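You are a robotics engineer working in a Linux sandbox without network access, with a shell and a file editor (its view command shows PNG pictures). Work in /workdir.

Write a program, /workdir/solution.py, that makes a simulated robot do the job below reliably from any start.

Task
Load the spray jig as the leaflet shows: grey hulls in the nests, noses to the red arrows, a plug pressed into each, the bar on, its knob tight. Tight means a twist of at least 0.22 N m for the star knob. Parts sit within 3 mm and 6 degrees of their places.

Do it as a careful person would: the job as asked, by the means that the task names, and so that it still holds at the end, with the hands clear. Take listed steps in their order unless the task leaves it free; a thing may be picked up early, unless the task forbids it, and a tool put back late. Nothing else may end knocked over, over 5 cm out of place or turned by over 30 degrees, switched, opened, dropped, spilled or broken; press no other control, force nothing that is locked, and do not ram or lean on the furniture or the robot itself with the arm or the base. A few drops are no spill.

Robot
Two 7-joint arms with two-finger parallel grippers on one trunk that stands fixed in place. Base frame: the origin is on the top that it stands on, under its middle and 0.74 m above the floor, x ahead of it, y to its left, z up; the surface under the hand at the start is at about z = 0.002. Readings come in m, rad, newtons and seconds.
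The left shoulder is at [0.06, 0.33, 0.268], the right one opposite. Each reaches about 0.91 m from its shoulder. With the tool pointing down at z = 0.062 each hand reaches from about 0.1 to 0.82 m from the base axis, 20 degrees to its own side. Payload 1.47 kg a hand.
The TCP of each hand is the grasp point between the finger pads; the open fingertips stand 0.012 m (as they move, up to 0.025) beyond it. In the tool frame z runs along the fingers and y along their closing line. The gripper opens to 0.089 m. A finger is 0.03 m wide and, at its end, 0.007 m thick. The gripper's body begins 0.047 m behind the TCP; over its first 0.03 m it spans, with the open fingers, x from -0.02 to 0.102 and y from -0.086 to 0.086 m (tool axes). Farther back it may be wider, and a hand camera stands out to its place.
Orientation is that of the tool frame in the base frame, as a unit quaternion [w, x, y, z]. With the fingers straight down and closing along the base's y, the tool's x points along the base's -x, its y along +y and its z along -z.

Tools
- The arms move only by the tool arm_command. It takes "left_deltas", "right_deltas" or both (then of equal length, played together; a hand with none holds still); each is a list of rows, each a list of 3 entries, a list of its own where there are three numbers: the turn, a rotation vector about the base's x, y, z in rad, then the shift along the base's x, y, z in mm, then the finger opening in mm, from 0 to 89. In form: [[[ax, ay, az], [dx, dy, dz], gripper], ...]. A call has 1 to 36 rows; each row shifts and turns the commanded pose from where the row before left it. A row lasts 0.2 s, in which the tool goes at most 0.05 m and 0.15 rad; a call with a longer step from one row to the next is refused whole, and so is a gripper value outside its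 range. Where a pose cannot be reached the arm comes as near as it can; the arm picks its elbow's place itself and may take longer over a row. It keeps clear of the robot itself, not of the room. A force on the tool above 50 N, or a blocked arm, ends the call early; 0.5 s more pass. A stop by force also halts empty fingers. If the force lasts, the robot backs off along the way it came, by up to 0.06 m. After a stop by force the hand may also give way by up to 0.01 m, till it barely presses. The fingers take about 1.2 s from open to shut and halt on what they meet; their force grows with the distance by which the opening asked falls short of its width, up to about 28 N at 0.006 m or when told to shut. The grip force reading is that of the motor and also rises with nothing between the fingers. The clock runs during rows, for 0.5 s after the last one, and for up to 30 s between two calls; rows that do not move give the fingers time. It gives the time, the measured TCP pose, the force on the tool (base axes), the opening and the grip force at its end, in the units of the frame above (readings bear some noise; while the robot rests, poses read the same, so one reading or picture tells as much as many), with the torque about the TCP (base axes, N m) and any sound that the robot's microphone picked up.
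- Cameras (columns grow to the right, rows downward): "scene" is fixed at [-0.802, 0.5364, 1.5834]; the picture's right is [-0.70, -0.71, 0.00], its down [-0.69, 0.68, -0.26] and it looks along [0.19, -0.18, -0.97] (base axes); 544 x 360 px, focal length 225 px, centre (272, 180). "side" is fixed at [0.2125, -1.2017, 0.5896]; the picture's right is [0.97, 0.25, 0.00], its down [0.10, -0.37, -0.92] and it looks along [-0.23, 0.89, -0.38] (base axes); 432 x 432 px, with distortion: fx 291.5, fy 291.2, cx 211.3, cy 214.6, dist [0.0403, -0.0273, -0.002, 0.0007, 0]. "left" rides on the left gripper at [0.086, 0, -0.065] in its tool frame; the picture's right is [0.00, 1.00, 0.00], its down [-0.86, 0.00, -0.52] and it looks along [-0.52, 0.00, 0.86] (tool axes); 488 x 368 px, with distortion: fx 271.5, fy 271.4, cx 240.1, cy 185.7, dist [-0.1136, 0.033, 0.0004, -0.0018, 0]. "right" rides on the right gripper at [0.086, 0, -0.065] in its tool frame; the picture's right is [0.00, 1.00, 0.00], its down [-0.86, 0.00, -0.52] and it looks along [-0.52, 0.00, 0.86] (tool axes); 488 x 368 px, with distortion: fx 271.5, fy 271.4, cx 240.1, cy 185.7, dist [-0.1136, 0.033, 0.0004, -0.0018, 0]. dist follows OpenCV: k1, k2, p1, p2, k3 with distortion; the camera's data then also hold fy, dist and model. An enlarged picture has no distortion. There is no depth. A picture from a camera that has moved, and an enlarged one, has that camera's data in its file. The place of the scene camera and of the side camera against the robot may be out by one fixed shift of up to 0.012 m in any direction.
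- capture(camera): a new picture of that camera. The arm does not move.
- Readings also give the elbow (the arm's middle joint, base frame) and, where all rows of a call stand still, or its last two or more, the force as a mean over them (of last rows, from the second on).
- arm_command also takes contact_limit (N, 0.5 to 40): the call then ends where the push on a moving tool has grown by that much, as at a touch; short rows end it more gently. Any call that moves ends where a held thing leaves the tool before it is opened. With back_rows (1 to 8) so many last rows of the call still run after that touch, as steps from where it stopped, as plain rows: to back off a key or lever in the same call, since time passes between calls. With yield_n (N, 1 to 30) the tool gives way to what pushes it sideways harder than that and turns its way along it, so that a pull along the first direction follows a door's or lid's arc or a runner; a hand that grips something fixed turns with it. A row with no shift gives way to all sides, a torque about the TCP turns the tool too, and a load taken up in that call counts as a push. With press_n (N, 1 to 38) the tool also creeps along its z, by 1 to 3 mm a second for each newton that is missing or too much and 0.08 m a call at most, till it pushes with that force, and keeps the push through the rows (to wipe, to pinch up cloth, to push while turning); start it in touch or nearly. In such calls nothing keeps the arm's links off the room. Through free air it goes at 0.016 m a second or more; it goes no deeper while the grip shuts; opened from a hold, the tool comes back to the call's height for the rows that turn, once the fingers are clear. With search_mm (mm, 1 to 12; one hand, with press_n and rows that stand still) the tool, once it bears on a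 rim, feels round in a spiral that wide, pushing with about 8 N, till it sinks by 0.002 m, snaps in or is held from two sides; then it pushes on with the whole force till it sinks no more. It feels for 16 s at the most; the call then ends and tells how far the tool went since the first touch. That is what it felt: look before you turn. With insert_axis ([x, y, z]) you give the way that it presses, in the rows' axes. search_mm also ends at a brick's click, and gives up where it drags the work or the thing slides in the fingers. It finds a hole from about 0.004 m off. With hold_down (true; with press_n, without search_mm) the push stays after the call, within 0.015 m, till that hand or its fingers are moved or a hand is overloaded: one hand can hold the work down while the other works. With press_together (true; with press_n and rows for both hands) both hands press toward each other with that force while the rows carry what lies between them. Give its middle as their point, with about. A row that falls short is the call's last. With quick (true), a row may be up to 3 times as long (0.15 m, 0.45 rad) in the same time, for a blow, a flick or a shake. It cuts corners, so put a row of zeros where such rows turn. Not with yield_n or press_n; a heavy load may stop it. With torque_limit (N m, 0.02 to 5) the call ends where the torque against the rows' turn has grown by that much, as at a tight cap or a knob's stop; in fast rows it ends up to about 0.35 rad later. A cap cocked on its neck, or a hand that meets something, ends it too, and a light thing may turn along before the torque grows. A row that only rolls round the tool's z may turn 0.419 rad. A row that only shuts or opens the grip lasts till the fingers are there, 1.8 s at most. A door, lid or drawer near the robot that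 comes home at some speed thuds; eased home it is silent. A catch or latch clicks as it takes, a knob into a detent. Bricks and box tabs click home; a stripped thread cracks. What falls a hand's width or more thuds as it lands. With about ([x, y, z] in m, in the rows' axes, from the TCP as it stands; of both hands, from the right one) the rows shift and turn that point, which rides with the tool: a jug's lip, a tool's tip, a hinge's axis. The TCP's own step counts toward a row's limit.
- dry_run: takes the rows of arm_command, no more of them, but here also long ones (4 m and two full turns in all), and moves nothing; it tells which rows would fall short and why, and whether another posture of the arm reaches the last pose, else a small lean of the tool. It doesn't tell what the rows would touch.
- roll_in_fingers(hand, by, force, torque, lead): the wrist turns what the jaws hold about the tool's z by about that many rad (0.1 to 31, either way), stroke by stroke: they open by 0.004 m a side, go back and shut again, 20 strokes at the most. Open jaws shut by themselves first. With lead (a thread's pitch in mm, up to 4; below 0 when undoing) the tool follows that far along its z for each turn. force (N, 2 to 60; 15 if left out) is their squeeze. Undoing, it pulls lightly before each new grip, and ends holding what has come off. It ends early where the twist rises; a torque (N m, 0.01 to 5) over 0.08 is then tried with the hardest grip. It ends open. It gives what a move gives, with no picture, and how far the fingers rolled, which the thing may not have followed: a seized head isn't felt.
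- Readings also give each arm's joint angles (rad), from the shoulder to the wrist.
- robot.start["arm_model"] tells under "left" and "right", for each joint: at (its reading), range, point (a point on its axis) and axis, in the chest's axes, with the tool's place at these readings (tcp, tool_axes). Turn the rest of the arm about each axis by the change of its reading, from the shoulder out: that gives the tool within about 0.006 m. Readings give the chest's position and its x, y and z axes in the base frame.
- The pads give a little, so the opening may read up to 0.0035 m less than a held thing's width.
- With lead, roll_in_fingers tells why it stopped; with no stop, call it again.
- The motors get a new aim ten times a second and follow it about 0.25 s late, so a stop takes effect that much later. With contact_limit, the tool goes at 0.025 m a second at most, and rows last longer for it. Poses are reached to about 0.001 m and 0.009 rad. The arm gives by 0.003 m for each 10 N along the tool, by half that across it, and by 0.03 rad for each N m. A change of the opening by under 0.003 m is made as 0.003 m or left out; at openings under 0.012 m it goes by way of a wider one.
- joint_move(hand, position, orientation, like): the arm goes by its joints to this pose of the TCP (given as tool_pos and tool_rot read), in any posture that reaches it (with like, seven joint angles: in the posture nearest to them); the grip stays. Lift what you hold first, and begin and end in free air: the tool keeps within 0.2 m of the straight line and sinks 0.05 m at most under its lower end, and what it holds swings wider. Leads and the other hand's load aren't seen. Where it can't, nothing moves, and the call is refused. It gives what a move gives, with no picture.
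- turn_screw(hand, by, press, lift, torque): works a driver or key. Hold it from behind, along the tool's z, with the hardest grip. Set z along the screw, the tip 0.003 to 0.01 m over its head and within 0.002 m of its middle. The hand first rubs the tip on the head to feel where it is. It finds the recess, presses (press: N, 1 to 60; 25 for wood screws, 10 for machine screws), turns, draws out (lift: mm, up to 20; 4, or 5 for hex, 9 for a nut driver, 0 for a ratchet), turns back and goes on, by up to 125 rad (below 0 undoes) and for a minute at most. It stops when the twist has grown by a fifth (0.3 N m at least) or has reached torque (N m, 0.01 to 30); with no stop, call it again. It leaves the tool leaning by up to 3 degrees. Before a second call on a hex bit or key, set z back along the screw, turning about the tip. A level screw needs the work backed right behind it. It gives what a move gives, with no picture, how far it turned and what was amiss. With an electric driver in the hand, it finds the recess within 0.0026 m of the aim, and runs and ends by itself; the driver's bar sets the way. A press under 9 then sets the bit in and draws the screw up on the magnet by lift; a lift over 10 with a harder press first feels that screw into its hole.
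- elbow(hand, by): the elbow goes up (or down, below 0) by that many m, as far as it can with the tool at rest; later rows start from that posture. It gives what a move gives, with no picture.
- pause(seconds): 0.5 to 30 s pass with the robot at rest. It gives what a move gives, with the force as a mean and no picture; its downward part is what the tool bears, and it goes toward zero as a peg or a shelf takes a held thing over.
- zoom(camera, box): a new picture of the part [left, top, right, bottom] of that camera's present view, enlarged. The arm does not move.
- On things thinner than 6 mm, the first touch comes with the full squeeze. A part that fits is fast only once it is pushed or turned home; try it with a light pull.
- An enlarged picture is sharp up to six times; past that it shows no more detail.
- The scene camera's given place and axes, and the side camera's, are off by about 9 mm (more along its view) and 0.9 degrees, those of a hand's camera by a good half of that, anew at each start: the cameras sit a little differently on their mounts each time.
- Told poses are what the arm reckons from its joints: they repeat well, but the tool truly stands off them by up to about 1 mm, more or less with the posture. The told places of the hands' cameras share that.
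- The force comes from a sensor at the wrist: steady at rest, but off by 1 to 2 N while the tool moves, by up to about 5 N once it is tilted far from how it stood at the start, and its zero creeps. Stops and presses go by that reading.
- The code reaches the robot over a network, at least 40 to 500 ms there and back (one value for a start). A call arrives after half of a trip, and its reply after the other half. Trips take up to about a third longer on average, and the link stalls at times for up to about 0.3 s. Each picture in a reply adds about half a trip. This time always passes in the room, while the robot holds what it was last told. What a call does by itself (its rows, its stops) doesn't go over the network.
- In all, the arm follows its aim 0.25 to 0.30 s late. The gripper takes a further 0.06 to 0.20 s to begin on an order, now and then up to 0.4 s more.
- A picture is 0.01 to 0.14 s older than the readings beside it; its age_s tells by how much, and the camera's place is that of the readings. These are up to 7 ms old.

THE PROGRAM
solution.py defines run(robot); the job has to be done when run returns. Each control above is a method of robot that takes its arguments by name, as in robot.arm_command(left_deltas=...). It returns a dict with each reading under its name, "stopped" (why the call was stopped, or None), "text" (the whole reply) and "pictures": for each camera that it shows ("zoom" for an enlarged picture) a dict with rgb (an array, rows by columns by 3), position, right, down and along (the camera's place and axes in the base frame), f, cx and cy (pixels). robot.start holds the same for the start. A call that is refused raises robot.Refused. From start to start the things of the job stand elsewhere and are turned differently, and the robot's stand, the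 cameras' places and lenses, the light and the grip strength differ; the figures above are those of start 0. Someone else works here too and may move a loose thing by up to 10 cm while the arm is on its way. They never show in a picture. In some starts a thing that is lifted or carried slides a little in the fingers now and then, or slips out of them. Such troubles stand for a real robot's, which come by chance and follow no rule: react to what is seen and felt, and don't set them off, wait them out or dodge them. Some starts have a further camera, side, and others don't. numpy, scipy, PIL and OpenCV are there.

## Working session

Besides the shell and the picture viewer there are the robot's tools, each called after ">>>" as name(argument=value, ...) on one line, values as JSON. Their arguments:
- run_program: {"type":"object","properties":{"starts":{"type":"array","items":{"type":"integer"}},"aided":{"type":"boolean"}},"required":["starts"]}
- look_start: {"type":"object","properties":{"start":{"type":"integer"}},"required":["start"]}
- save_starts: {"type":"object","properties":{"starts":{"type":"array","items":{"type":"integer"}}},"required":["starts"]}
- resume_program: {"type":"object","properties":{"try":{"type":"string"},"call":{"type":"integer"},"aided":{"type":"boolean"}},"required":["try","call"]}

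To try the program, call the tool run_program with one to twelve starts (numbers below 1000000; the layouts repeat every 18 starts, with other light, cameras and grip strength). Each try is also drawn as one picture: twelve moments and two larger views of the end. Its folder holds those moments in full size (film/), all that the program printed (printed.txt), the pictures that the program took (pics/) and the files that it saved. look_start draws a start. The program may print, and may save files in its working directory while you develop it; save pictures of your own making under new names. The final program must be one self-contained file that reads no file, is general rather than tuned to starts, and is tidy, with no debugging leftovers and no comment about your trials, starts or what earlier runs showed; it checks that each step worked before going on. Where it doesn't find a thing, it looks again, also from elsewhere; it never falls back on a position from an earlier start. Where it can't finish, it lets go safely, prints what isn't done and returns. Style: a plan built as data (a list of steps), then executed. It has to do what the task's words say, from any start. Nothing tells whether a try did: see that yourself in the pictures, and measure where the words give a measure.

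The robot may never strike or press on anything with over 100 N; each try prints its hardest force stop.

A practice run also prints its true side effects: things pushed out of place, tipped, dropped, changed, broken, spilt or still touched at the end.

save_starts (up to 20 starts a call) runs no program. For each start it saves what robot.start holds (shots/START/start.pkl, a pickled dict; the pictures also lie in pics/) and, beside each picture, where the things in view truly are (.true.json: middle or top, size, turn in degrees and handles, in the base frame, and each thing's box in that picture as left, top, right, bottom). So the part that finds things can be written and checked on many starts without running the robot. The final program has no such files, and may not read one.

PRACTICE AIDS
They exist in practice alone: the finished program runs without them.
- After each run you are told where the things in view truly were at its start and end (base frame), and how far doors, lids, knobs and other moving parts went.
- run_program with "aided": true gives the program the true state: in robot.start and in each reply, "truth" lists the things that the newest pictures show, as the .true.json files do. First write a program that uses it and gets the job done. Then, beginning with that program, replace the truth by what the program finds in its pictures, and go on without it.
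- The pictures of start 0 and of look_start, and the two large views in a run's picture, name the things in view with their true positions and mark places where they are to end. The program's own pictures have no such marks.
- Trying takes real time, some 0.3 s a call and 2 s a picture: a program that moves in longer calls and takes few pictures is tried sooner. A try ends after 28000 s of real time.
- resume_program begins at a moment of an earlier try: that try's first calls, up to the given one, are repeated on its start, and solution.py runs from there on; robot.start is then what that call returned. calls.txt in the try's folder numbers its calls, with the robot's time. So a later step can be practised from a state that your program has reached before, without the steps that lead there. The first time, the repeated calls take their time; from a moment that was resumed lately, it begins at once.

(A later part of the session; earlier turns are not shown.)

```bash
cd /workdir && cat src/f_room.py src/g_arm.py
```

```text
# ---------------------------------------------------------------- room to move

# A box in its own frame, grown by a radius all round.
Block = namedtuple("Block", "pose low high radius", defaults=(0,))


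def block_of(shape, pose):
    return Block(pose, shape.points.min(axis=0), shape.points.max(axis=0))


def column(pose, height, radius):
    return Block(pose, (0, 0, -radius), (0, 0, height - radius), radius)


MAST = [Block(frame(), (-0.02, -0.02, 0), (0.02, 0.02, 0.05), 0.03),
        Block(frame(), (-0.1, -0.04, 0.075), (0.082, 0.04, 0.112)),
        column(frame((0, 0, 0.11), turn(y=-14 * DEG)), 0.8, 0.022)]


def fixtures(jig):
    """The robot's mast, the jig, the slope of the leaflet behind it and the wall beside it."""
    posts = [column(jig @ frame((0, y, 0)), z + 2 * MM, 7 * MM) for _, y, z in POSTS]
    slope = jig @ frame((LEAFLET, 0, 0), turn(y=-30 * DEG))
    return MAST + posts + [Block(jig, (-0.07, -0.185, 0), (0.065, 0.185, PLATE)),
                           Block(slope, (-0.3, -0.29, 0), (0, 0.29, 0.31)),
                           Block(jig, (-1, -2, -1), (1, WALL, 2))]


def clearances(points, blocks):
    """Each point's distance to the nearest block; it is below zero inside one."""
    least = np.full(len(points), np.inf)
    for pose, low, high, radius in blocks:
        local = (points - pose[:3, 3]) @ pose[:3, :3]
        out = np.maximum(low - local, local - high)
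        distance = np.linalg.norm(np.maximum(out, 0), axis=1) + np.minimum(out.max(axis=1), 0)
        least = np.minimum(least, distance - radius)
    return least


def finger_points(opening):
    """Points all over the fingers, in the tool frame."""
    tip, half, span = fingertip(opening), opening / 2, np.linspace
    finger = np.r_[box(span(-PAD_HALF, PAD_HALF, 5), (half, half + 0.007), span(tip - 0.04, tip, 6)),
                   box((-0.009, 0, 0.009), [half + 0.013], span(tip - 0.05, tip - 0.008, 6))]
    return np.r_[finger, finger * (1, -1, 1)]


def body_points(opening):
    """Points all over the gripper's links and body, its camera and the wrist."""
    span, knuckle = np.linspace, opening / 2 + 0.042
    return np.r_[box((-0.012, 0.012), span(-knuckle, knuckle, 11), [-0.048]),
                 box(span(-0.02, 0.102, 9), span(-0.04, 0.04, 6), (-0.047, -0.08)),
                 *(ring(0.045, z, 12) for z in (-0.09, -0.13, -0.17, -0.22))]


def elbow_room(tool, opening, blocks):
    """The free distance round a hand at that pose. Its body also has to clear the trays' rims."""
    fingers, body = carry(tool, finger_points(opening)), carry(tool, body_points(opening))
    return min(clearances(np.r_[fingers, body], blocks).min(), body[:, 2].min() - 0.016)
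# ---------------------------------------------------------------- the arms

DOWN = np.diag([-1.0, 1.0, -1.0])
WIDE = 0.089                # the widest opening
TRAVEL = 0.078              # nothing on the bench but the leaflet stands this high


class Dropped(Trouble):
    """The held part has left the fingers."""


def stance(position, yaw, lean=0.0):
    """A pose of the tool. Its camera faces along `yaw`; `lean` tips it toward straight down."""
    return frame(position, turn(z=yaw) @ turn(y=lean) @ DOWN)


def raised(pose, by):
    return frame(UP * by) @ pose


class Linkage:
    """An arm's kinematics, from the model that the robot gives."""

    def __init__(self, start, name):
        model = start["arm_model"][name]
        chest = frame(start["chest position"], np.transpose(start["chest axes"]))
        self.zero, self.limits = np.array(model["at"]), np.array(model["range"])
        self.points = carry(chest, model["point"])
        self.axes = unit(np.array(model["axis"]) @ chest[:3, :3].T)
        self.tool = chest @ frame(model["tcp"], np.transpose(model["tool_axes"]))
        self.shoulder = self.points[0]
        self.side = np.sign(self.shoulder[1])

    def place(self, angles):
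        """The tool's pose, and a point and the axis of each joint."""
        pose, points, axes = np.eye(4), [], []
        for point, axis, change in zip(self.points, self.axes, angles - self.zero):
            points.append(carry(pose, point))
            axes.append(pose[:3, :3] @ axis)
            spin = cv2.Rodrigues(axis * change)[0]
            pose = pose @ frame(point - spin @ point, spin)
        return pose @ self.tool, np.array(points), np.array(axes)

    def twist(self, tool):
        """About how far the last joint is from its middle, where the camera is on the outside."""
        return wrap(heading(tool[:3, 1]) + np.pi / 2 - heading(tool[:3, 3] - self.shoulder))

    def solve(self, tool):
        """The angles for a pose with the elbow straight up, or None if they are out of range."""
        bearing = heading(carry(tool, (0, 0, -0.2)) - self.shoulder)
        angles = np.array([-self.side * bearing, -0.2, 0, 2.3, 0, 1, self.side * self.twist(tool)])
        for _ in range(25):
            pose, points, axes = self.place(angles)
            spin = cv2.Rodrigues(tool[:3, :3] @ pose[:3, :3].T)[0][:, 0]
            miss = np.r_[(tool - pose)[:3, 3], 0.2 * spin]
            if np.linalg.norm(miss) < 0.3 * MM:
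                angles[6] = wrap(angles[6])
                spare = np.minimum(angles - self.limits[:, 0], self.limits[:, 1] - angles)
                return angles if spare.min() > 0.06 else None
            slope = np.c_[np.cross(axes, pose[:3, 3] - points), 0.2 * axes]
            slope[2] = 0
            step = slope @ np.linalg.solve(slope.T @ slope + 1e-4 * np.eye(6), miss)
            angles += step / max(1, 2 * abs(step).max())
        return None


class Arm:
    def __init__(self, robot, name):
        self.robot, self.name = robot, name
        self.linkage = Linkage(robot.start, name)
        self.shoulder, self.side = self.linkage.shoulder, self.linkage.side
        self.jig = None             # the jig's pose as this arm reckons it
        self.held = None            # the shape in the fingers
        self.grip = None            # its pose in the tool frame
        self.read(robot.start)
        self.asked = self.opening
        self.aim = self.tool        # the commanded pose, from which the next rows start
        told = robot.start["pictures"][name]
        axes = Rotation.from_matrix(np.column_stack([told["right"], told["down"], told["along"]]))
        self.camera = np.linalg.inv(self.tool) @ frame(told["position"], axes.as_matrix())

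    def read(self, reply):
        w, x, y, z = reply[f"{self.name}_tool_rot"]
        self.tool = frame(reply[f"{self.name}_tool_pos"], Rotation.from_quat([x, y, z, w]).as_matrix())
        self.opening = reply[f"{self.name}_gripper_width"]
        self.angles = np.array(reply[f"{self.name}_joint angles"])
        if reply["stopped"]:
            self.aim = self.tool
        if self.held and (self.opening < 6 * MM or "left the tool" in (reply["stopped"] or "")):
            shape, self.held = self.held, None
            raise Dropped(f"the {shape.name} slipped out of the fingers")
        return reply

    def look(self):
        picture = self.robot.capture(camera=self.name)["pictures"][self.name]
        return View(picture, self.tool, self.opening, self.camera)

    # ------------------------------------------------------------ short, straight moves

    def rows(self, goal, step, spin):
        here, rows = self.aim, []
        way = np.linalg.norm((goal - here)[:3, 3])
        count = int(max(way / step, angle_between(here, goal) / spin)) + 1
        for pose in [between(here, goal, (index + 1) / count) for index in range(count)]:
            rotation = Rotation.from_matrix(pose[:3, :3] @ here[:3, :3].T).as_rotvec().round(3)
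            shift = ((pose - here)[:3, 3] / MM).round(1)
            here = frame(here[:3, 3] + shift * MM, turn(*rotation) @ here[:3, :3])
            rows.append([rotation.tolist(), shift.tolist(), self.asked / MM])
        return rows

    def rest(self, count):
        return [[[0, 0, 0], [0, 0, 0], self.asked / MM]] * count

    def command(self, rows, **options):
        for first in range(0, len(rows), 36):
            deltas = {f"{self.name}_deltas": rows[first:first + 36]}
            reply = self.read(self.robot.arm_command(**deltas, **options))
            if reply["stopped"]:
                break
        return reply

    def arrive(self, goal, reply):
        if reply["stopped"] or np.linalg.norm((self.tool - goal)[:3, 3]) > 8 * MM:
            self.aim = self.tool
            raise Trouble(f"the {self.name} arm did not get there ({reply['stopped']})")
        self.aim = between(goal, self.tool, 0.4)            # each reading scatters a little

    def follow(self, goal):
        """Move straight through free air."""
        self.arrive(goal, self.command(self.rows(goal, 0.02, 0.1) + self.rest(2)))

    def feel(self, goal, force, step=4 * MM):
        """Move slowly till the goal is reached or the push has grown by that force."""
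        reply = self.command(self.rows(goal, step, 0.05) + self.rest(1), contact_limit=force)
        self.aim = self.tool
        return reply

    def set_fingers(self, opening):
        opening = min(opening, WIDE)
        if opening != self.asked:
            self.asked = opening
            self.command(self.rest(1))

    # ------------------------------------------------------------ long moves, by the joints

    def bulk(self):
        """Points all over the hand and its load, in the tool frame."""
        load = [carry(self.grip, self.held.cloud)] if self.held else []
        return np.vstack([finger_points(self.opening), body_points(self.opening), *load])

    def aloft(self, tool, height=TRAVEL):
        """That pose, raised if need be so that the hand and its load are above that height."""
        return raised(tool, max(0, height - carry(tool, self.bulk())[:, 2].min()))

    def link_room(self, angles, blocks):
        """The free distance round the elbow, the forearm and the wrist."""
        joints = self.linkage.place(angles)[1]
        forearm = np.linspace(joints[3], joints[4], 6)
        return (clearances(forearm, blocks) - np.linspace(0.11, 0.07, 6)).min()

    def posture(self, tool, blocks):
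        """The joint angles for a pose, or None if the arm can't safely take it."""
        angles = self.linkage.solve(tool)
        return angles if angles is not None and self.link_room(angles, blocks) > 0 else None

    def passes(self, first, last, blocks):
        """Whether the arm stays in free air, or at least gets no nearer to things, on the way."""
        bulk, room = self.bulk(), []
        for angles in np.linspace(first, last, 4 + int(8 * abs(last - first).max())):
            points = carry(self.linkage.place(angles)[0], bulk)
            room.append(min(self.link_room(angles, blocks), points[:, 2].min() - 0.06,
                            clearances(points, blocks).min() - 8 * MM))
        return min(room) >= min(0, room[0] - 1 * MM)

    def route(self, goal, blocks):
        """The poses, each with its joint angles, by which the arm can swing over to a goal."""
        spot = self.shoulder * (1, 1, 0) + (0.27, -0.15 * self.side, 0)
        hub = stance(spot, self.easy_yaw(spot))
        for lift, detour in product((0, 0.02, 0.06), ([], [hub])):
            poses = [self.aloft(pose, TRAVEL + lift) for pose in (self.aim, *detour, goal)]
            first = self.angles if poses[0][2, 3] < self.aim[2, 3] + 0.01 else self.linkage.solve(poses[0])
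            postures = [first] + [self.posture(pose, blocks) for pose in poses[1:]]
            if all(angles is not None for angles in postures) and all(
                    self.passes(*leg, blocks) for leg in zip(postures, postures[1:])):
                return list(zip(poses, postures))
        return None

    def travel(self, goals, blocks):
        """Go up and across to the first of these poses that can be reached; return it."""
        for goal in goals:
            route = self.posture(self.aloft(goal), blocks) is not None and self.route(goal, blocks)
            if route:
                break
        else:
            raise Trouble(f"the {self.name} arm can't get there")
        if route[0][0][2, 3] > self.aim[2, 3] + 3 * MM:
            self.follow(route[0][0])
        for pose, angles in route[1:]:
            x, y, z, w = Rotation.from_matrix(pose[:3, :3]).as_quat().tolist()
            self.arrive(pose, self.read(self.robot.joint_move(
                hand=self.name, position=pose[:3, 3].tolist(), orientation=[w, x, y, z],
                like=angles.tolist())))
        if pose[2, 3] > self.aloft(goal)[2, 3] + 3 * MM:
            self.follow(self.aloft(goal))
        return goal

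    def easy_yaw(self, position):
        """The yaw that has the wrist in the middle of its range."""
        return heading(position - self.shoulder) + np.pi

    def outlook(self, spot, distance, swing, lean):
        """A pose from which the camera sees a spot at that distance, clear of the fingers."""
        tool = stance(spot, self.easy_yaw(spot) + swing, lean)
        return tool @ frame(-self.camera[:3, 3] - distance * turn(y=-23 * DEG) @ UP)
```

```bash
cd /workdir && cat src/h_grasp.py src/i_job.py
```

```text
# ---------------------------------------------------------------- how the parts are held and seated

# places: where along its x the part may be taken, best first; height: the middle of its gripped
# sides; width: its size between the fingers; gap: the fingertips' least height over its
# underside when it is seated; lean: the most that the tool may lean then.
Hold = namedtuple("Hold", "places height width gap lean")
HOLDS = {HULL: Hold((-0.025, 0.025, -0.042), 0.015, 0.0495, 0.007, 35 * DEG),
         PLUG: Hold((0,), 0.012, 0.026, 0.007, 35 * DEG),
         BAR: Hold((0,), 0.008, 0.020, 0.003, 25 * DEG),
         KNOB: Hold((0,), 0.014, 0.034, 0.008, 2 * DEG)}
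PLAYS = (16 * MM, 6 * MM)           # how much wider than a part the fingers open
Grasp = namedtuple("Grasp", "cost tool opening")


def alike(shape, pose):
    """The poses in which a part looks and works as it does in that one."""
    period = shape.period or 30 * DEG
    return [pose @ frame(axes=turn(z=k * period)) for k in range(round(2 * np.pi / period))]


def pad_spot(width, limits):
    """The point between the pads that is best covered by them, if for each (up, depth) of the
    limits they may reach only that deep below it. All is in the tool frame."""
    tip = fingertip(width)
    spots = box(np.arange(-14, 15) * MM, [0], tip - np.arange(1.5, 14, 0.5) * MM)
    cover = (tip - spots[:, 2]) * (PAD_HALF - abs(spots[:, 0]))
    for up, depth in limits:
        cover *= spots @ up - (tip * up[2] - PAD_HALF * abs(up[0])) <= depth + 1e-6
    return spots[cover.argmax()] if cover.any() else None


def grasps(shape, part):
    """The ways to shut the fingers on a part."""
    hold = HOLDS[shape]
    for lean in np.array((0, -12, 12, -22, 22, -32, 32, 45)) * DEG:
        axes = turn(y=lean) @ DOWN
        spot = pad_spot(hold.width, [(axes[2], hold.height - hold.gap)])
        for pose, (rank, x), (narrow, play) in product(alike(shape, part), enumerate(hold.places),
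                                                       enumerate(PLAYS)):
            for yaw in (0, np.pi) if shape is HULL else (0,):
                tool = pose @ stance((x, 0, hold.height), yaw, lean) @ frame(-spot)
                yield Grasp(2 * abs(lean) + 0.7 * rank + narrow, tool, hold.width + play)


def nudges(*moves):
    """Small changes of a pose, given as (x in mm, y in mm, turn in degrees)."""
    return [frame((x * MM, y * MM, 0), turn(z=yaw * DEG)) for x, y, yaw in moves]


def rosette(*radii):
    return nudges(*((*point[:2], 0) for index, radius in enumerate(radii)
                    for point in ring(radius, 0, 6 + 4 * index)))


# free: the height over its seat at which a part still touches nothing; stages: for each ledge on
# which it may catch, the height under which it is past it, and the nudges to try.
Seating = namedtuple("Seating", "free stages")
SEATINGS = {
    HULL: Seating(8 * MM, [(2.4 * MM, nudges((0, 1, 0), (0, -1, 0), (0, 0, 1), (0, 0, -1),
                                              (0, 2, 0), (0, -2, 0), (0, 3, 0), (0, -3, 0)))]),
    PLUG: Seating(10 * MM, [(3 * MM, rosette(2))]),
    BAR: Seating(26 * MM, [(18.5 * MM, rosette(1.2, 2.4)),
                           (4 * MM, nudges((0, 0, 0.35), (0, 0, -0.35), (0, 0, 0.7), (0, 0, -0.7),
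                                           (0.6, 0, 0), (-0.6, 0, 0), (0, 0, 1.1), (0, 0, -1.1)))]),
    KNOB: Seating(7 * MM, [(3 * MM, rosette(1.5))])}
# ---------------------------------------------------------------- the job

def calibrate(sightings, camera, jig):
    """Correct the camera's mount and the jig's pose by the arrows seen: (view, pixel, arrow)."""
    def corrected(state):
        return (camera @ frame(state[3:6], turn(*state[:3])),
                frame(jig[:3, 3] + state[6:9], turn(z=state[9]) @ jig[:3, :3]))

    def misses(state):
        mount, pose = corrected(state)
        rows = []
        for view, pixel, arrow in sightings:
            view.remount(mount)
            place = carry(pose, arrow)
            rows.append((view.cast(pixel, place[2])[0] - place)[:2] / (0.3 * MM))
        return np.r_[np.ravel(rows), state / ([0.015] * 3 + [0.008] * 3 + [1, 1, 1 * MM, 1])]

    result = least_squares(misses, np.zeros(10), loss="soft_l1", x_scale=0.01)
    if np.median(abs(result.fun[:-10])) > 2:
        raise Trouble("the views of the arrows don't agree")
    return corrected(result.x)


class Job:
    def __init__(self, robot):
        self.robot = robot
        self.arms = [Arm(robot, "left"), Arm(robot, "right")]
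        self.arm = None         # the one at work; the other is parked
        self.jig = CRAMPED
        self.loose = []         # (shape, pose) of the parts that lie about
        self.seated = {}        # (shape, y) -> the part's pose in the jig's frame
        self.vacant = []        # level spots from which parts were taken
        self.lost = None        # where a part was last let go, if not on its seat

    # ------------------------------------------------------------ arms and views

    def blocks(self, but=None):
        parts = self.loose + [(shape, self.jig @ pose) for (shape, _), pose in self.seated.items()]
        bases = [column(frame(arm.shoulder * (1, 1, 0)), 0.34, 0.06) for arm in self.arms]
        return fixtures(self.jig) + bases + [block_of(*part) for part in parts if part[1] is not but]

    def park(self, arm):
        spot = np.array([0.35, self.jig[1, 3] + 0.43 * arm.side, 0.25])
        if apart(arm.tool[:3, 3], spot) > 0.02:
            arm.travel([stance(spot, arm.easy_yaw(spot))], self.blocks())

    def use(self, arm):
        if arm is not self.arm:
            self.park(self.arms[arm is self.arms[0]])
        self.arm = arm
        return arm

    def look_at(self, arm, spot, distance, angles):
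        """Take a picture of a spot from the first (swing, lean) that the arm can reach."""
        poses = [arm.outlook(spot, distance, swing * DEG, lean * DEG) for swing, lean in angles]
        self.use(arm).travel(poses, self.blocks())
        return arm.look()

    def overlook(self, arm, spot, distance):
        angles = [(swing, lean) for lean in (23, 5, -15) for swing in (0, 60, -60)]
        return self.look_at(arm, spot, distance, angles)

    # ------------------------------------------------------------ the jig

    def find_jig(self, arm):
        known = [other.jig[:3, 3] for other in self.arms if other.jig is not None]
        for spot in known + [np.array([x, y, 0]) for x in (0.3, 0.2, 0.4) for y in (0.05, -0.15, 0.25)]:
            view = self.overlook(arm, spot, 0.38)
            if spot_jig(view):
                return view
        raise Trouble("the jig's arrows are nowhere to be seen")

    def learn_jig(self, name):
        """Look at the arrows from several sides, for the jig's pose and the camera's mount."""
        arm = next(arm for arm in self.arms if arm.name == name)
        views = [self.find_jig(arm)]
        self.jig = jig = spot_jig(views[0])[0]
        for y, swing, lean, distance in ((0.08, -90, 15, 0.24), (0, 0, 0, 0.2), (-0.08, 90, 15, 0.24)):
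            angles = [(swing, lean), (0.6 * swing, lean), (0.6 * swing, -10)]
            views.append(self.look_at(arm, carry(jig, (0.053, y * arm.side, PLATE)), distance, angles))
        sightings = []
        for view in views:
            for seen in spot_arrows(view):
                gaps = np.linalg.norm(carry(jig, ARROWS) - seen, axis=1)
                if gaps.min() < 0.025:
                    sightings.append((view, view.project(seen), ARROWS[gaps.argmin()]))
        if len(sightings) < 10:
            raise Trouble("too few of the arrows were seen")
        arm.camera, arm.jig = calibrate(sightings, arm.camera, jig)
        self.jig = arm.jig

    # ------------------------------------------------------------ finding and picking up

    def is_loose(self, shape, pose, view):
        """False for what is in its place already, and for the pictures on the leaflet."""
        middle = carry(pose, shape.middle)
        x, y, _ = carry(np.linalg.inv(self.jig), middle)
        if x < LEAFLET - 0.015 and abs(y) < 0.29 or x < LEAFLET - 0.12:
            return False
        seats = [carry(self.jig @ seat, shape.middle)
                 for (other, _), seat in self.seated.items() if other is shape]
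        return all(apart(view.cast(view.project(middle), seat[2])[0], seat) > 0.015 for seat in seats)

    def survey(self, view):
        """Bring the list of loose parts up to date with a view."""
        self.loose = [part for part in self.loose if not view.shows(part[1][:3, 3])[0]]
        for shape in SPOTTERS:
            found = [pose for pose in sight(shape, view) if self.is_loose(shape, pose, view)]
            self.loose += [(shape, pose) for pose in found]

    def search(self, shape, near):
        """Look about, nearest places first, for loose parts of a shape."""
        spots = sorted(carry(self.jig, LOOKOUTS), key=lambda spot: apart(spot, near))
        for spot in ([] if self.lost is None else [self.lost]) + spots:
            arm = min(self.arms, key=lambda arm: apart(arm.shoulder, spot) - 0.1 * (arm is self.arm))
            view = self.overlook(arm, spot, 0.34)
            self.survey(view)
            found = [pose for kind, pose in self.loose if kind is shape and view.shows(pose[:3, 3])[0]]
            if found:
                return found
        raise Trouble(f"no loose {shape.name} is to be seen")

    def placings(self, arm, shape, grip, pose):
        """The poses of the tool that bring a part so gripped to a pose, handiest first."""
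        blocks, opening = self.blocks(), HOLDS[shape].width + 0.011
        tools = [pose @ np.linalg.inv(grip) for pose in alike(shape, pose)]
        for tool in sorted(tools, key=lambda tool: abs(arm.linkage.twist(tool))):
            if elbow_room(tool, opening, blocks) > 1 * MM and arm.posture(tool, blocks) is not None:
                yield tool

    def can_seat(self, arm, shape, grip, seat):
        return (tilt(grip) > np.pi - HOLDS[shape].lean
                and any(True for _ in self.placings(arm, shape, grip, self.jig @ seat)))

    def choose(self, shape, parts, seat):
        """The handiest (arm, part, grasp), counting what it takes to seat the part after it."""
        options = [(grasp.cost + (arm.linkage.twist(grasp.tool) / 2.2) ** 4 + 0.3 * (arm is not self.arm)
                    + apart(arm.shoulder, part[:3, 3]), arm, part, grasp)
                   for part in parts for grasp in grasps(shape, part) for arm in self.arms]
        least, best = np.inf, None
        for cost, arm, part, grasp in sorted(options, key=lambda option: option[0]):
            if cost >= least:
                break
            blocks = self.blocks(but=part)
            room = min(elbow_room(raised(grasp.tool, z), grasp.opening, blocks) for z in (0, 0.03, 0.06))
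            cost += max(0, 4 * MM - room) / MM
            if cost < least and room > -2 * MM and all(
                    arm.posture(raised(grasp.tool, z), blocks) is not None for z in (0, 0.075)):
                cost += 4 * (not self.can_seat(arm, shape, np.linalg.inv(grasp.tool) @ part, seat))
                if cost < least:
                    least, best = cost, (arm, part, grasp)
        if best is None:
            raise Trouble(f"the {shape.name} is out of reach")
        return best

    def track(self, shape, part, views):
        """Refine a part's pose with a further view, which has to show it where it was."""
        moved = fit(shape, part, views[-1:], lying(shape))
        if agreement(shape, moved, views[-1]) < 0.6 or apart(moved[:3, 3], part[:3, 3]) > 5 * MM:
            raise Trouble(f"the {shape.name} has been moved")
        return fit(shape, part, views, lying(shape))

    def pick(self, shape, seat, near):
        """Find a part and take it. It is looked at anew each time the hand has come nearer."""
        arm, own, grasp = self.choose(shape, self.search(shape, near), seat)
        grip = np.linalg.inv(grasp.tool) @ own
        self.lost = own[:3, 3]
        self.use(arm).set_fingers(grasp.opening)
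        arm.travel([grasp.tool], self.blocks())
        views = [arm.look()]
        found = [pose for pose in sight(shape, views[0]) if apart(pose[:3, 3], own[:3, 3]) < 0.012]
        if not found:
            raise Trouble(f"the {shape.name} has been moved")
        part = min(alike(shape, found[0]), key=lambda pose: angle_between(pose, own))
        top = carry(part, shape.points)[:, 2].max()
        arm.follow(arm.aloft(part @ np.linalg.inv(grip), max(top + 0.01, 0.035)))
        views.append(arm.look())
        part = self.track(shape, part, views)
        if arm.feel(part @ np.linalg.inv(grip), 5)["stopped"]:
            raise Trouble(f"the fingers met something beside the {shape.name}")
        views.append(arm.look())
        part = self.track(shape, part, views)
        arm.set_fingers(0)
        if abs(arm.opening - HOLDS[shape].width) > 5 * MM:
            raise Trouble(f"the fingers did not shut on the {shape.name}")
        self.loose = [other for other in self.loose if other[1] is not own]
        self.vacant.append(part)
        arm.held, arm.grip = shape, centred(shape, np.linalg.inv(arm.tool) @ part)
        self.skew = np.linalg.inv(self.see_grip(arm)) @ arm.grip
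        arm.follow(arm.aloft(arm.tool))
        self.regard(arm)
        return arm

    def see_grip(self, arm):
        """How the part sits in the fingers, as one picture has it."""
        shape, view = arm.held, arm.look()
        slack = (5 * MM, 2 * MM, 5 * MM, 0.005, 0.15, 0.02 * bool(shape.period))
        pose = fit(shape, arm.tool @ arm.grip, [view], slack, arm.tool[:3, :3])
        if agreement(shape, pose, view) < 0.55:
            raise Trouble(f"the {shape.name} is not in the fingers as it was")
        return np.linalg.inv(arm.tool) @ pose

    def regard(self, arm):
        """Take note if the part has slid in the fingers."""
        grip = self.see_grip(arm) @ self.skew
        if np.linalg.norm(carry(grip, arm.held.points) - carry(arm.grip, arm.held.points), axis=1).max() > 2 * MM:
            arm.grip = grip

    # ------------------------------------------------------------ putting down

    def release(self, arm):
        arm.held = None
        arm.set_fingers(arm.opening + 0.011)
        arm.follow(arm.aloft(arm.tool))

    def bring(self, arm, poses):
        """Carry the held part above the first of these poses that can be reached; return it."""
        tools = (tool for pose in poses for tool in self.placings(arm, arm.held, arm.grip, pose))
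        pose = arm.travel(tools, self.blocks()) @ arm.grip
        self.regard(arm)
        return pose

    def touch_down(self, arm, pose, free):
        """Lower the held part onto a pose, by feel from `free` above it; how far short it stops."""
        arm.follow(raised(pose, free) @ np.linalg.inv(arm.grip))
        arm.feel(raised(pose, -4 * MM) @ np.linalg.inv(arm.grip), 4, 2 * MM)
        return (arm.tool @ arm.grip - pose)[2, 3]

    def insert(self, arm, seat):
        """Set the held part on its seat, feeling for the way in wherever it catches."""
        seating = SEATINGS[arm.held]
        pose = self.bring(arm, [arm.jig @ seat])
        short = self.touch_down(arm, pose, seating.free)
        for depth, moves in seating.stages:
            tries = (pose @ move for pose, move in product([pose], moves))
            while short > depth:
                pose = next(tries, None)
                if pose is None:
                    raise Trouble(f"the {arm.held.name} does not go onto its seat")
                arm.follow(raised(arm.aim, 2 * MM))
                short = self.touch_down(arm, pose, short + 2 * MM)

    def put_aside(self, arm):
        """Set the held part down where it is easy to take it anew."""
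        shape, blocks = arm.held, self.blocks()
        spots = [spot for spot in self.vacant if clearances(carry(spot, shape.cloud), blocks).min() > 0.015]
        spots.sort(key=lambda spot: abs(apart(spot[:3, 3], arm.shoulder) - 0.32))
        pose = self.bring(arm, spots)
        arm.follow(raised(pose, 0.035) @ np.linalg.inv(arm.grip))
        arm.feel(raised(pose, -6 * MM) @ np.linalg.inv(arm.grip), 4, 3 * MM)
        self.lost = pose[:3, 3]
        self.release(arm)

    def load(self, shape, seat, near):
        """Fetch a part and set it on its seat in the jig; return the arm, still holding it."""
        for _ in range(3):
            arm = self.pick(shape, seat, carry(self.jig, near))
            if self.can_seat(arm, shape, arm.grip, seat):
                self.insert(arm, seat)
                self.lost = arm.tool[:3, 3] * (1, 1, 0)
                return arm
            self.put_aside(arm)
        raise Trouble(f"no grasp brings the {shape.name} to its seat")

    def inspect(self, arm, shape, seat):
        """Check in a picture from above that a part is on its seat, and note it as seated."""
        view = arm.look()
        pose = fit(shape, arm.jig @ seat, [view], (5 * MM, 5 * MM, 0, 0, 0, 0.1 * bool(shape.period)))
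        pose = np.linalg.inv(arm.jig) @ pose
        if agreement(shape, arm.jig @ pose, view) < 0.6 or apart(pose[:3, 3], seat[:3, 3]) > 2 * MM:
            raise Trouble(f"the {shape.name} is not on its seat")
        self.seated[shape, round(seat[1, 3], 2)], self.lost = pose, None

    # ------------------------------------------------------------ the steps

    def nest_hull(self, y):
        seat = frame((0, y, PLATE))
        arm = self.load(HULL, seat, (-0.05, np.sign(y) * 0.35, 0))
        self.release(arm)
        self.inspect(arm, HULL, seat)

    def press_plug(self, y):
        seat = frame((self.seated[HULL, round(y, 2)][0, 3], y, 0.0242))
        arm = self.load(PLUG, raised(seat, 1.4 * MM), (0.05, np.sign(y) * 0.35, 0))
        self.release(arm)
        arm.set_fingers(0)
        top = carry(arm.jig @ seat, (0, 0, 0.018 + fingertip(0)))
        tool = arm.travel([stance(top, arm.easy_yaw(top) + swing) for swing in (0, 1, -1)], self.blocks())
        arm.follow(raised(tool, 6 * MM))
        arm.feel(raised(tool, -10 * MM), 22, 1 * MM)
        arm.follow(arm.aloft(tool))
        arm.set_fingers(0.06)
        self.inspect(arm, PLUG, seat)

    def lay_bar(self):
        seat = frame((0, 0, 0.043), turn(z=np.pi / 2))
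        arm = self.load(BAR, seat, (-0.13, 0, 0))
        self.release(arm)
        self.inspect(arm, BAR, seat)

    def screw_knob(self):
        arm = self.load(KNOB, frame((0, 0, 0.062)), (0.15, 0, 0))
        arm.held = None
        for _ in range(3):
            reply = arm.read(self.robot.roll_in_fingers(hand=arm.name, by=25, force=15, torque=0.32, lead=1.25))
            if reply["stopped"]:
                break
        arm.asked, arm.aim = arm.opening, arm.tool
        arm.follow(arm.aloft(arm.tool))

    def clear_hands(self):
        for arm in self.arms:
            self.park(arm)

    def recover(self, trouble):
        arm = self.arm
        if isinstance(trouble, Dropped):
            self.lost = arm.tool[:3, 3] * (1, 1, 0)
        if arm.held:
            arm.follow(arm.aloft(arm.tool))
            self.put_aside(arm)
        elif arm.asked == 0 and arm.opening > 5 * MM:
            self.release(arm)
        arm.follow(arm.aloft(arm.tool))


def centred(shape, grip):
    """A grip after the fingers have shut, which centre the part and square it to the pads."""
    side = np.array([0, np.sign(grip[1, 1]), 0])
    grip = frame(grip[:3, 3], turn(*np.cross(grip[:3, 1], side)) @ grip[:3, :3])
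    grip[1, 3] = 0
    return grip


Step = namedtuple("Step", "goal action arguments")
PLAN = ([Step(f"jig located with the {name} camera", Job.learn_jig, (name,)) for name in ("right", "left")]
        + [Step(f"hull in nest {n + 1}", Job.nest_hull, (NESTS[n],)) for n in (1, 0, 2, 3)]
        + [Step(f"plug in hull {n + 1}", Job.press_plug, (NESTS[n],)) for n in (2, 3, 1, 0)]
        + [Step("bar on its posts", Job.lay_bar, ()),
           Step("knob tight", Job.screw_knob, ()),
           Step("hands clear", Job.clear_hands, ())])


def run(robot):
    job = Job(robot)
    for index, step in enumerate(PLAN):
        for _ in range(4):
            try:
                step.action(job, *step.arguments)
                print("done:", step.goal)
                break
            except Trouble as trouble:
                print(f"{step.goal}: {trouble}")
                job.recover(trouble)
        else:
            print("Not done:", "; ".join(step.goal for step in PLAN[index:]))
            return
```

```bash
cd /workdir && cat build.py devtail.py vt.py; ls runs | tail -20; for s in 0 1 6 9; do echo "=== $s"; wc runs/019_start$s/printed.txt; done
```

```text
import glob,sys
s='\n\n'.join(open(f).read().strip('\n')+'\n' for f in sorted(glob.glob('/workdir/src/[a-z]_*.py')))
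if 'final' not in sys.argv:
    s+=open('/workdir/devtail.py').read()
    for x in sys.argv[1:]: s+='\n'+open('/workdir/'+x).read()
compile(s,'solution.py','exec')
open('/workdir/solution.py','w').write(s)
print(len(s.splitlines()),'lines')


# ======== development wrapper
import pickle as _pk, time as _tm, traceback as _tb, sys as _sys
np.set_printoptions(precision=4, suppress=True, linewidth=200)
_run = run
_LOG = []
_ST = {"n": 0, "truth": None, "t": 0}
def attitude(tool): return Rotation.from_matrix(tool[:3, :3] @ DOWN).as_euler('ZYX')
def _show(pose):
    return f"[{pose[0,3]*1000:.1f} {pose[1,3]*1000:.1f} {pose[2,3]*1000:.1f}] yaw {np.degrees(heading(pose[:3,0])):.1f} up({np.degrees(pose[0,2]):.1f},{np.degrees(pose[1,2]):.1f},{pose[2,2]:.2f})"
def _where():
    f = _sys._getframe(2); out = []
    while f:
        if f.f_code.co_name not in ("_w", "run", "<module>", "command", "call", "<lambda>", "<listcomp>", "<genexpr>") and f.f_code.co_filename == _where.__code__.co_filename: out.append(f.f_code.co_name)
        f = f.f_back
    return "<".join(out[:4])
class _Proxy:
    def __init__(s, r): s._r = r; s.start = r.start; s.Refused = r.Refused
    def __getattr__(s, k):
        f = getattr(s._r, k)
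        def call(**a):
            _ST["n"] += 1
            try: r = f(**a)
            except Exception as e:
                print(f"   #{_ST['n']} {k} REFUSED {e}"); raise
            if k == "dry_run":
                if "every row is in reach" not in r["text"]: print(f"   #{_ST['n']} dry {list(a)[0][:1]} {_where()}: {r['text'][:230]!r}")
                return r
            h = a.get("hand") or a.get("camera") or ("left" if "left_deltas" in a else "right")
            _ST["t"] = r.get("time_s", _ST["t"])
            if k in ("capture", "zoom"):
                p = dict(list(r["pictures"].values())[0]); p["rgb"] = cv2.imencode(".png", np.asarray(p["rgb"], np.uint8))[1]
                arm = [x for x in _ST["job"].arms if x.name == h][0]
                p.update(cam=h, n=_ST["n"], tag=_where(), truth=r.get("truth"), tool=arm.tool, opening=arm.opening, camera=arm.camera, jig=arm.jig, held=arm.held and arm.held.name, grip=arm.grip)
                _LOG.append(p); _ST["truth"] = r.get("truth")
                print(f"   #{_ST['n']} pic{len(_LOG)-1} {h[0]} {_where()}")
            else:
                q = r[h + "_tool_rot"]; at = np.degrees(attitude(frame(axes=Rotation.from_quat([*q[1:], q[0]]).as_matrix()))).round(1)
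                ex = {x: y for x, y in r.items() if x in ("heard", "fingers rolled", "strokes", "stops so far")}
                st = r["stopped"] and ("TOUCH" if "as much as was asked" in r["stopped"] else r["stopped"])
                print(f"   #{_ST['n']} {r['time_s']:.0f}s {h[0]} {_where()} {(np.array(r[h+'_tool_pos'])*1000).round(1)} {at} q{np.round(r[h+'_joint angles'],2)} E{(np.array(r[h+'_elbow'])*1000).round().astype(int)} F{r[h+'_contact_force']} w{r[h+'_gripper_width']*1000:.1f} {st or ''} {ex or ''}")
            return r
        return call
def _truth(shape, pose):
    T = _ST["truth"]
    if not T: return ""
    if isinstance(T, dict): T = T.get("things", [])
    c = [x for x in T if x["name"].endswith(shape.name)]
    if not c: return ""
    m = carry(pose, shape.middle + (-0.003 * (shape is HULL), 0, 0))
    k = min(c, key=lambda x: np.linalg.norm(np.array(x["centre"]) - m))
    return f" | true {k['centre']} yaw {k['yaw']} tilt {k.get('tilt')} err {((m - k['centre'])*1000).round(1)}"
_fit = fit
def fit(shape, pose, views, *a, **k):
    out = _fit(shape, pose, views, *a, **k)
    w = _sys._getframe(1).f_code.co_name
    if w not in ("sight", "<listcomp>", "_quiet"):
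        print(f"      fit {w} {shape.name} x{len(views)} {_show(out)} moved {((out-pose)[:3,3]*1000).round(1)} agree {[round(float(agreement(shape,out,v)),2) for v in views]}{_truth(shape,out)}")
    return out
_sight = sight
def sight(shape, view, *a, **k):
    out = list(_sight(shape, view, *a, **k))
    for p in out: print(f"      sight {shape.name} {_show(p)} agree {agreement(shape,p,view):.2f}{_truth(shape,p)}")
    return out
_cal = calibrate
def calibrate(s, c, j):
    m, jig = _cal(s, c, j); e = []
    for view, pixel, arrow in s:
        view.remount(m); pl = carry(jig, arrow); e.append(np.linalg.norm(view.cast(pixel, pl[2])[0] - pl) * 1000)
    print("      CAL", (m[:3,3] * 1000).round(1), (Rotation.from_matrix(c[:3,:3].T@m[:3,:3]).as_rotvec()*1000).round(1), _show(jig), "res", np.round(e, 1))
    return m, jig
_init = Job.__init__
def _w(s, r): _init(s, r); _ST["job"] = s
Job.__init__ = _w
def run(robot):
    t = _tm.time(); c = _tm.process_time()
    try:
        if "_before" in globals(): _before(robot)
        _run(_Proxy(robot))
    except Exception: print("CRASH", _tb.format_exc())
    finally:
        _pk.dump(_LOG, open("log.pkl", "wb"))
        print(f"END real {_tm.time()-t:.0f}s cpu {_tm.process_time()-c:.0f}s robot {_ST['t']:.0f}s calls {_ST['n']} pics {len(_LOG)}")
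import pickle,glob
for f in sorted(glob.glob('/workdir/src/[a-z]_*.py')): exec(compile(open(f).read(),f,'exec'))
np.set_printoptions(precision=4,suppress=True,linewidth=170)
def mkview(p,d=np.zeros(6)):
    if 'camera' in p:
        q=dict(p); q['rgb']=cv2.imdecode(p['rgb'],1); return View(q,p['tool'],p['opening'],p['camera'])
    r=p['read'];h=p['cam'];q=r[h+'_tool_rot']
    tool=frame(r[h+'_tool_pos'],Rotation.from_quat([*q[1:],q[0]]).as_matrix())
    told=frame(p['position'],Rotation.from_matrix(np.column_stack([p['right'],p['down'],p['along']])).as_matrix())
    return View(p,tool,r[h+'_gripper_width'],np.linalg.inv(tool)@told@frame(d[3:],turn(*d[:3])))
def LOG(run): return pickle.load(open(glob.glob(f'/workdir/runs/{run}*/log.pkl')[0],'rb'))
def draw(view,items=(),sc=2,crop=None,text=''):
    im=cv2.resize(view.rgb,None,fx=sc,fy=sc,interpolation=cv2.INTER_CUBIC).clip(0,255).astype(np.uint8)
    cs,_=cv2.findContours(cv2.resize(view.free,None,fx=sc,fy=sc).astype(np.uint8),cv2.RETR_LIST,cv2.CHAIN_APPROX_SIMPLE); cv2.drawContours(im,cs,-1,(0,160,160),1)
    for shape,pose in items:
        P,N,o,f=measure_all(shape,pose,[view],2*MM)
        for uv,oo,ff in zip(view.project(P),o,f):
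            c=(0,255,0) if ff and abs(oo)<0.6*MM else (255,0,255)
            cv2.circle(im,tuple(((uv+.5)*sc-.5).round().astype(int)),1,c,-1)
    if crop is not None:
        c=(view.project(np.array(crop[0]))*sc).astype(int); w=crop[1]
        im=cv2.getRectSubPix(im,(w,w),(float(c[0]),float(c[1])))
    cv2.putText(im,text,(3,14),0,0.45,(255,255,0),1)
    return im
def sheet(ims,cols,out='a.png'):
    h=max(i.shape[0] for i in ims);w=max(i.shape[1] for i in ims)
    ims=[np.pad(i,((0,h-i.shape[0]),(0,w-i.shape[1]),(0,0))) for i in ims]
    while len(ims)%cols: ims.append(ims[0]*0)
    cv2.imwrite('/workdir/'+out,np.vstack([np.hstack(ims[i:i+cols]) for i in range(0,len(ims),cols)])[:,:,::-1])
def show(pose): 
    return f"{(pose[:3,3]*1000).round(1)} yaw {np.degrees(heading(pose[:3,0])):.1f} up {np.degrees(pose[:2,2]).round(1)}"
013_start3
014_start0
014_start3
014_start8
015_start0
015_start3
015_start5
015_start8
016_start0
016_start1
016_start2
016_start4
016_start6
016_start7
017_start6
018_start6
019_start0
019_start1
019_start6
019_start9
=== 0
  315  6605 41890 runs/019_start0/printed.txt
=== 1
  490  9711 62838 runs/019_start1/printed.txt
=== 6
  317  6338 40827 runs/019_start6/printed.txt
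=== 9
  372  8048 51064 runs/019_start9/printed.txt
```

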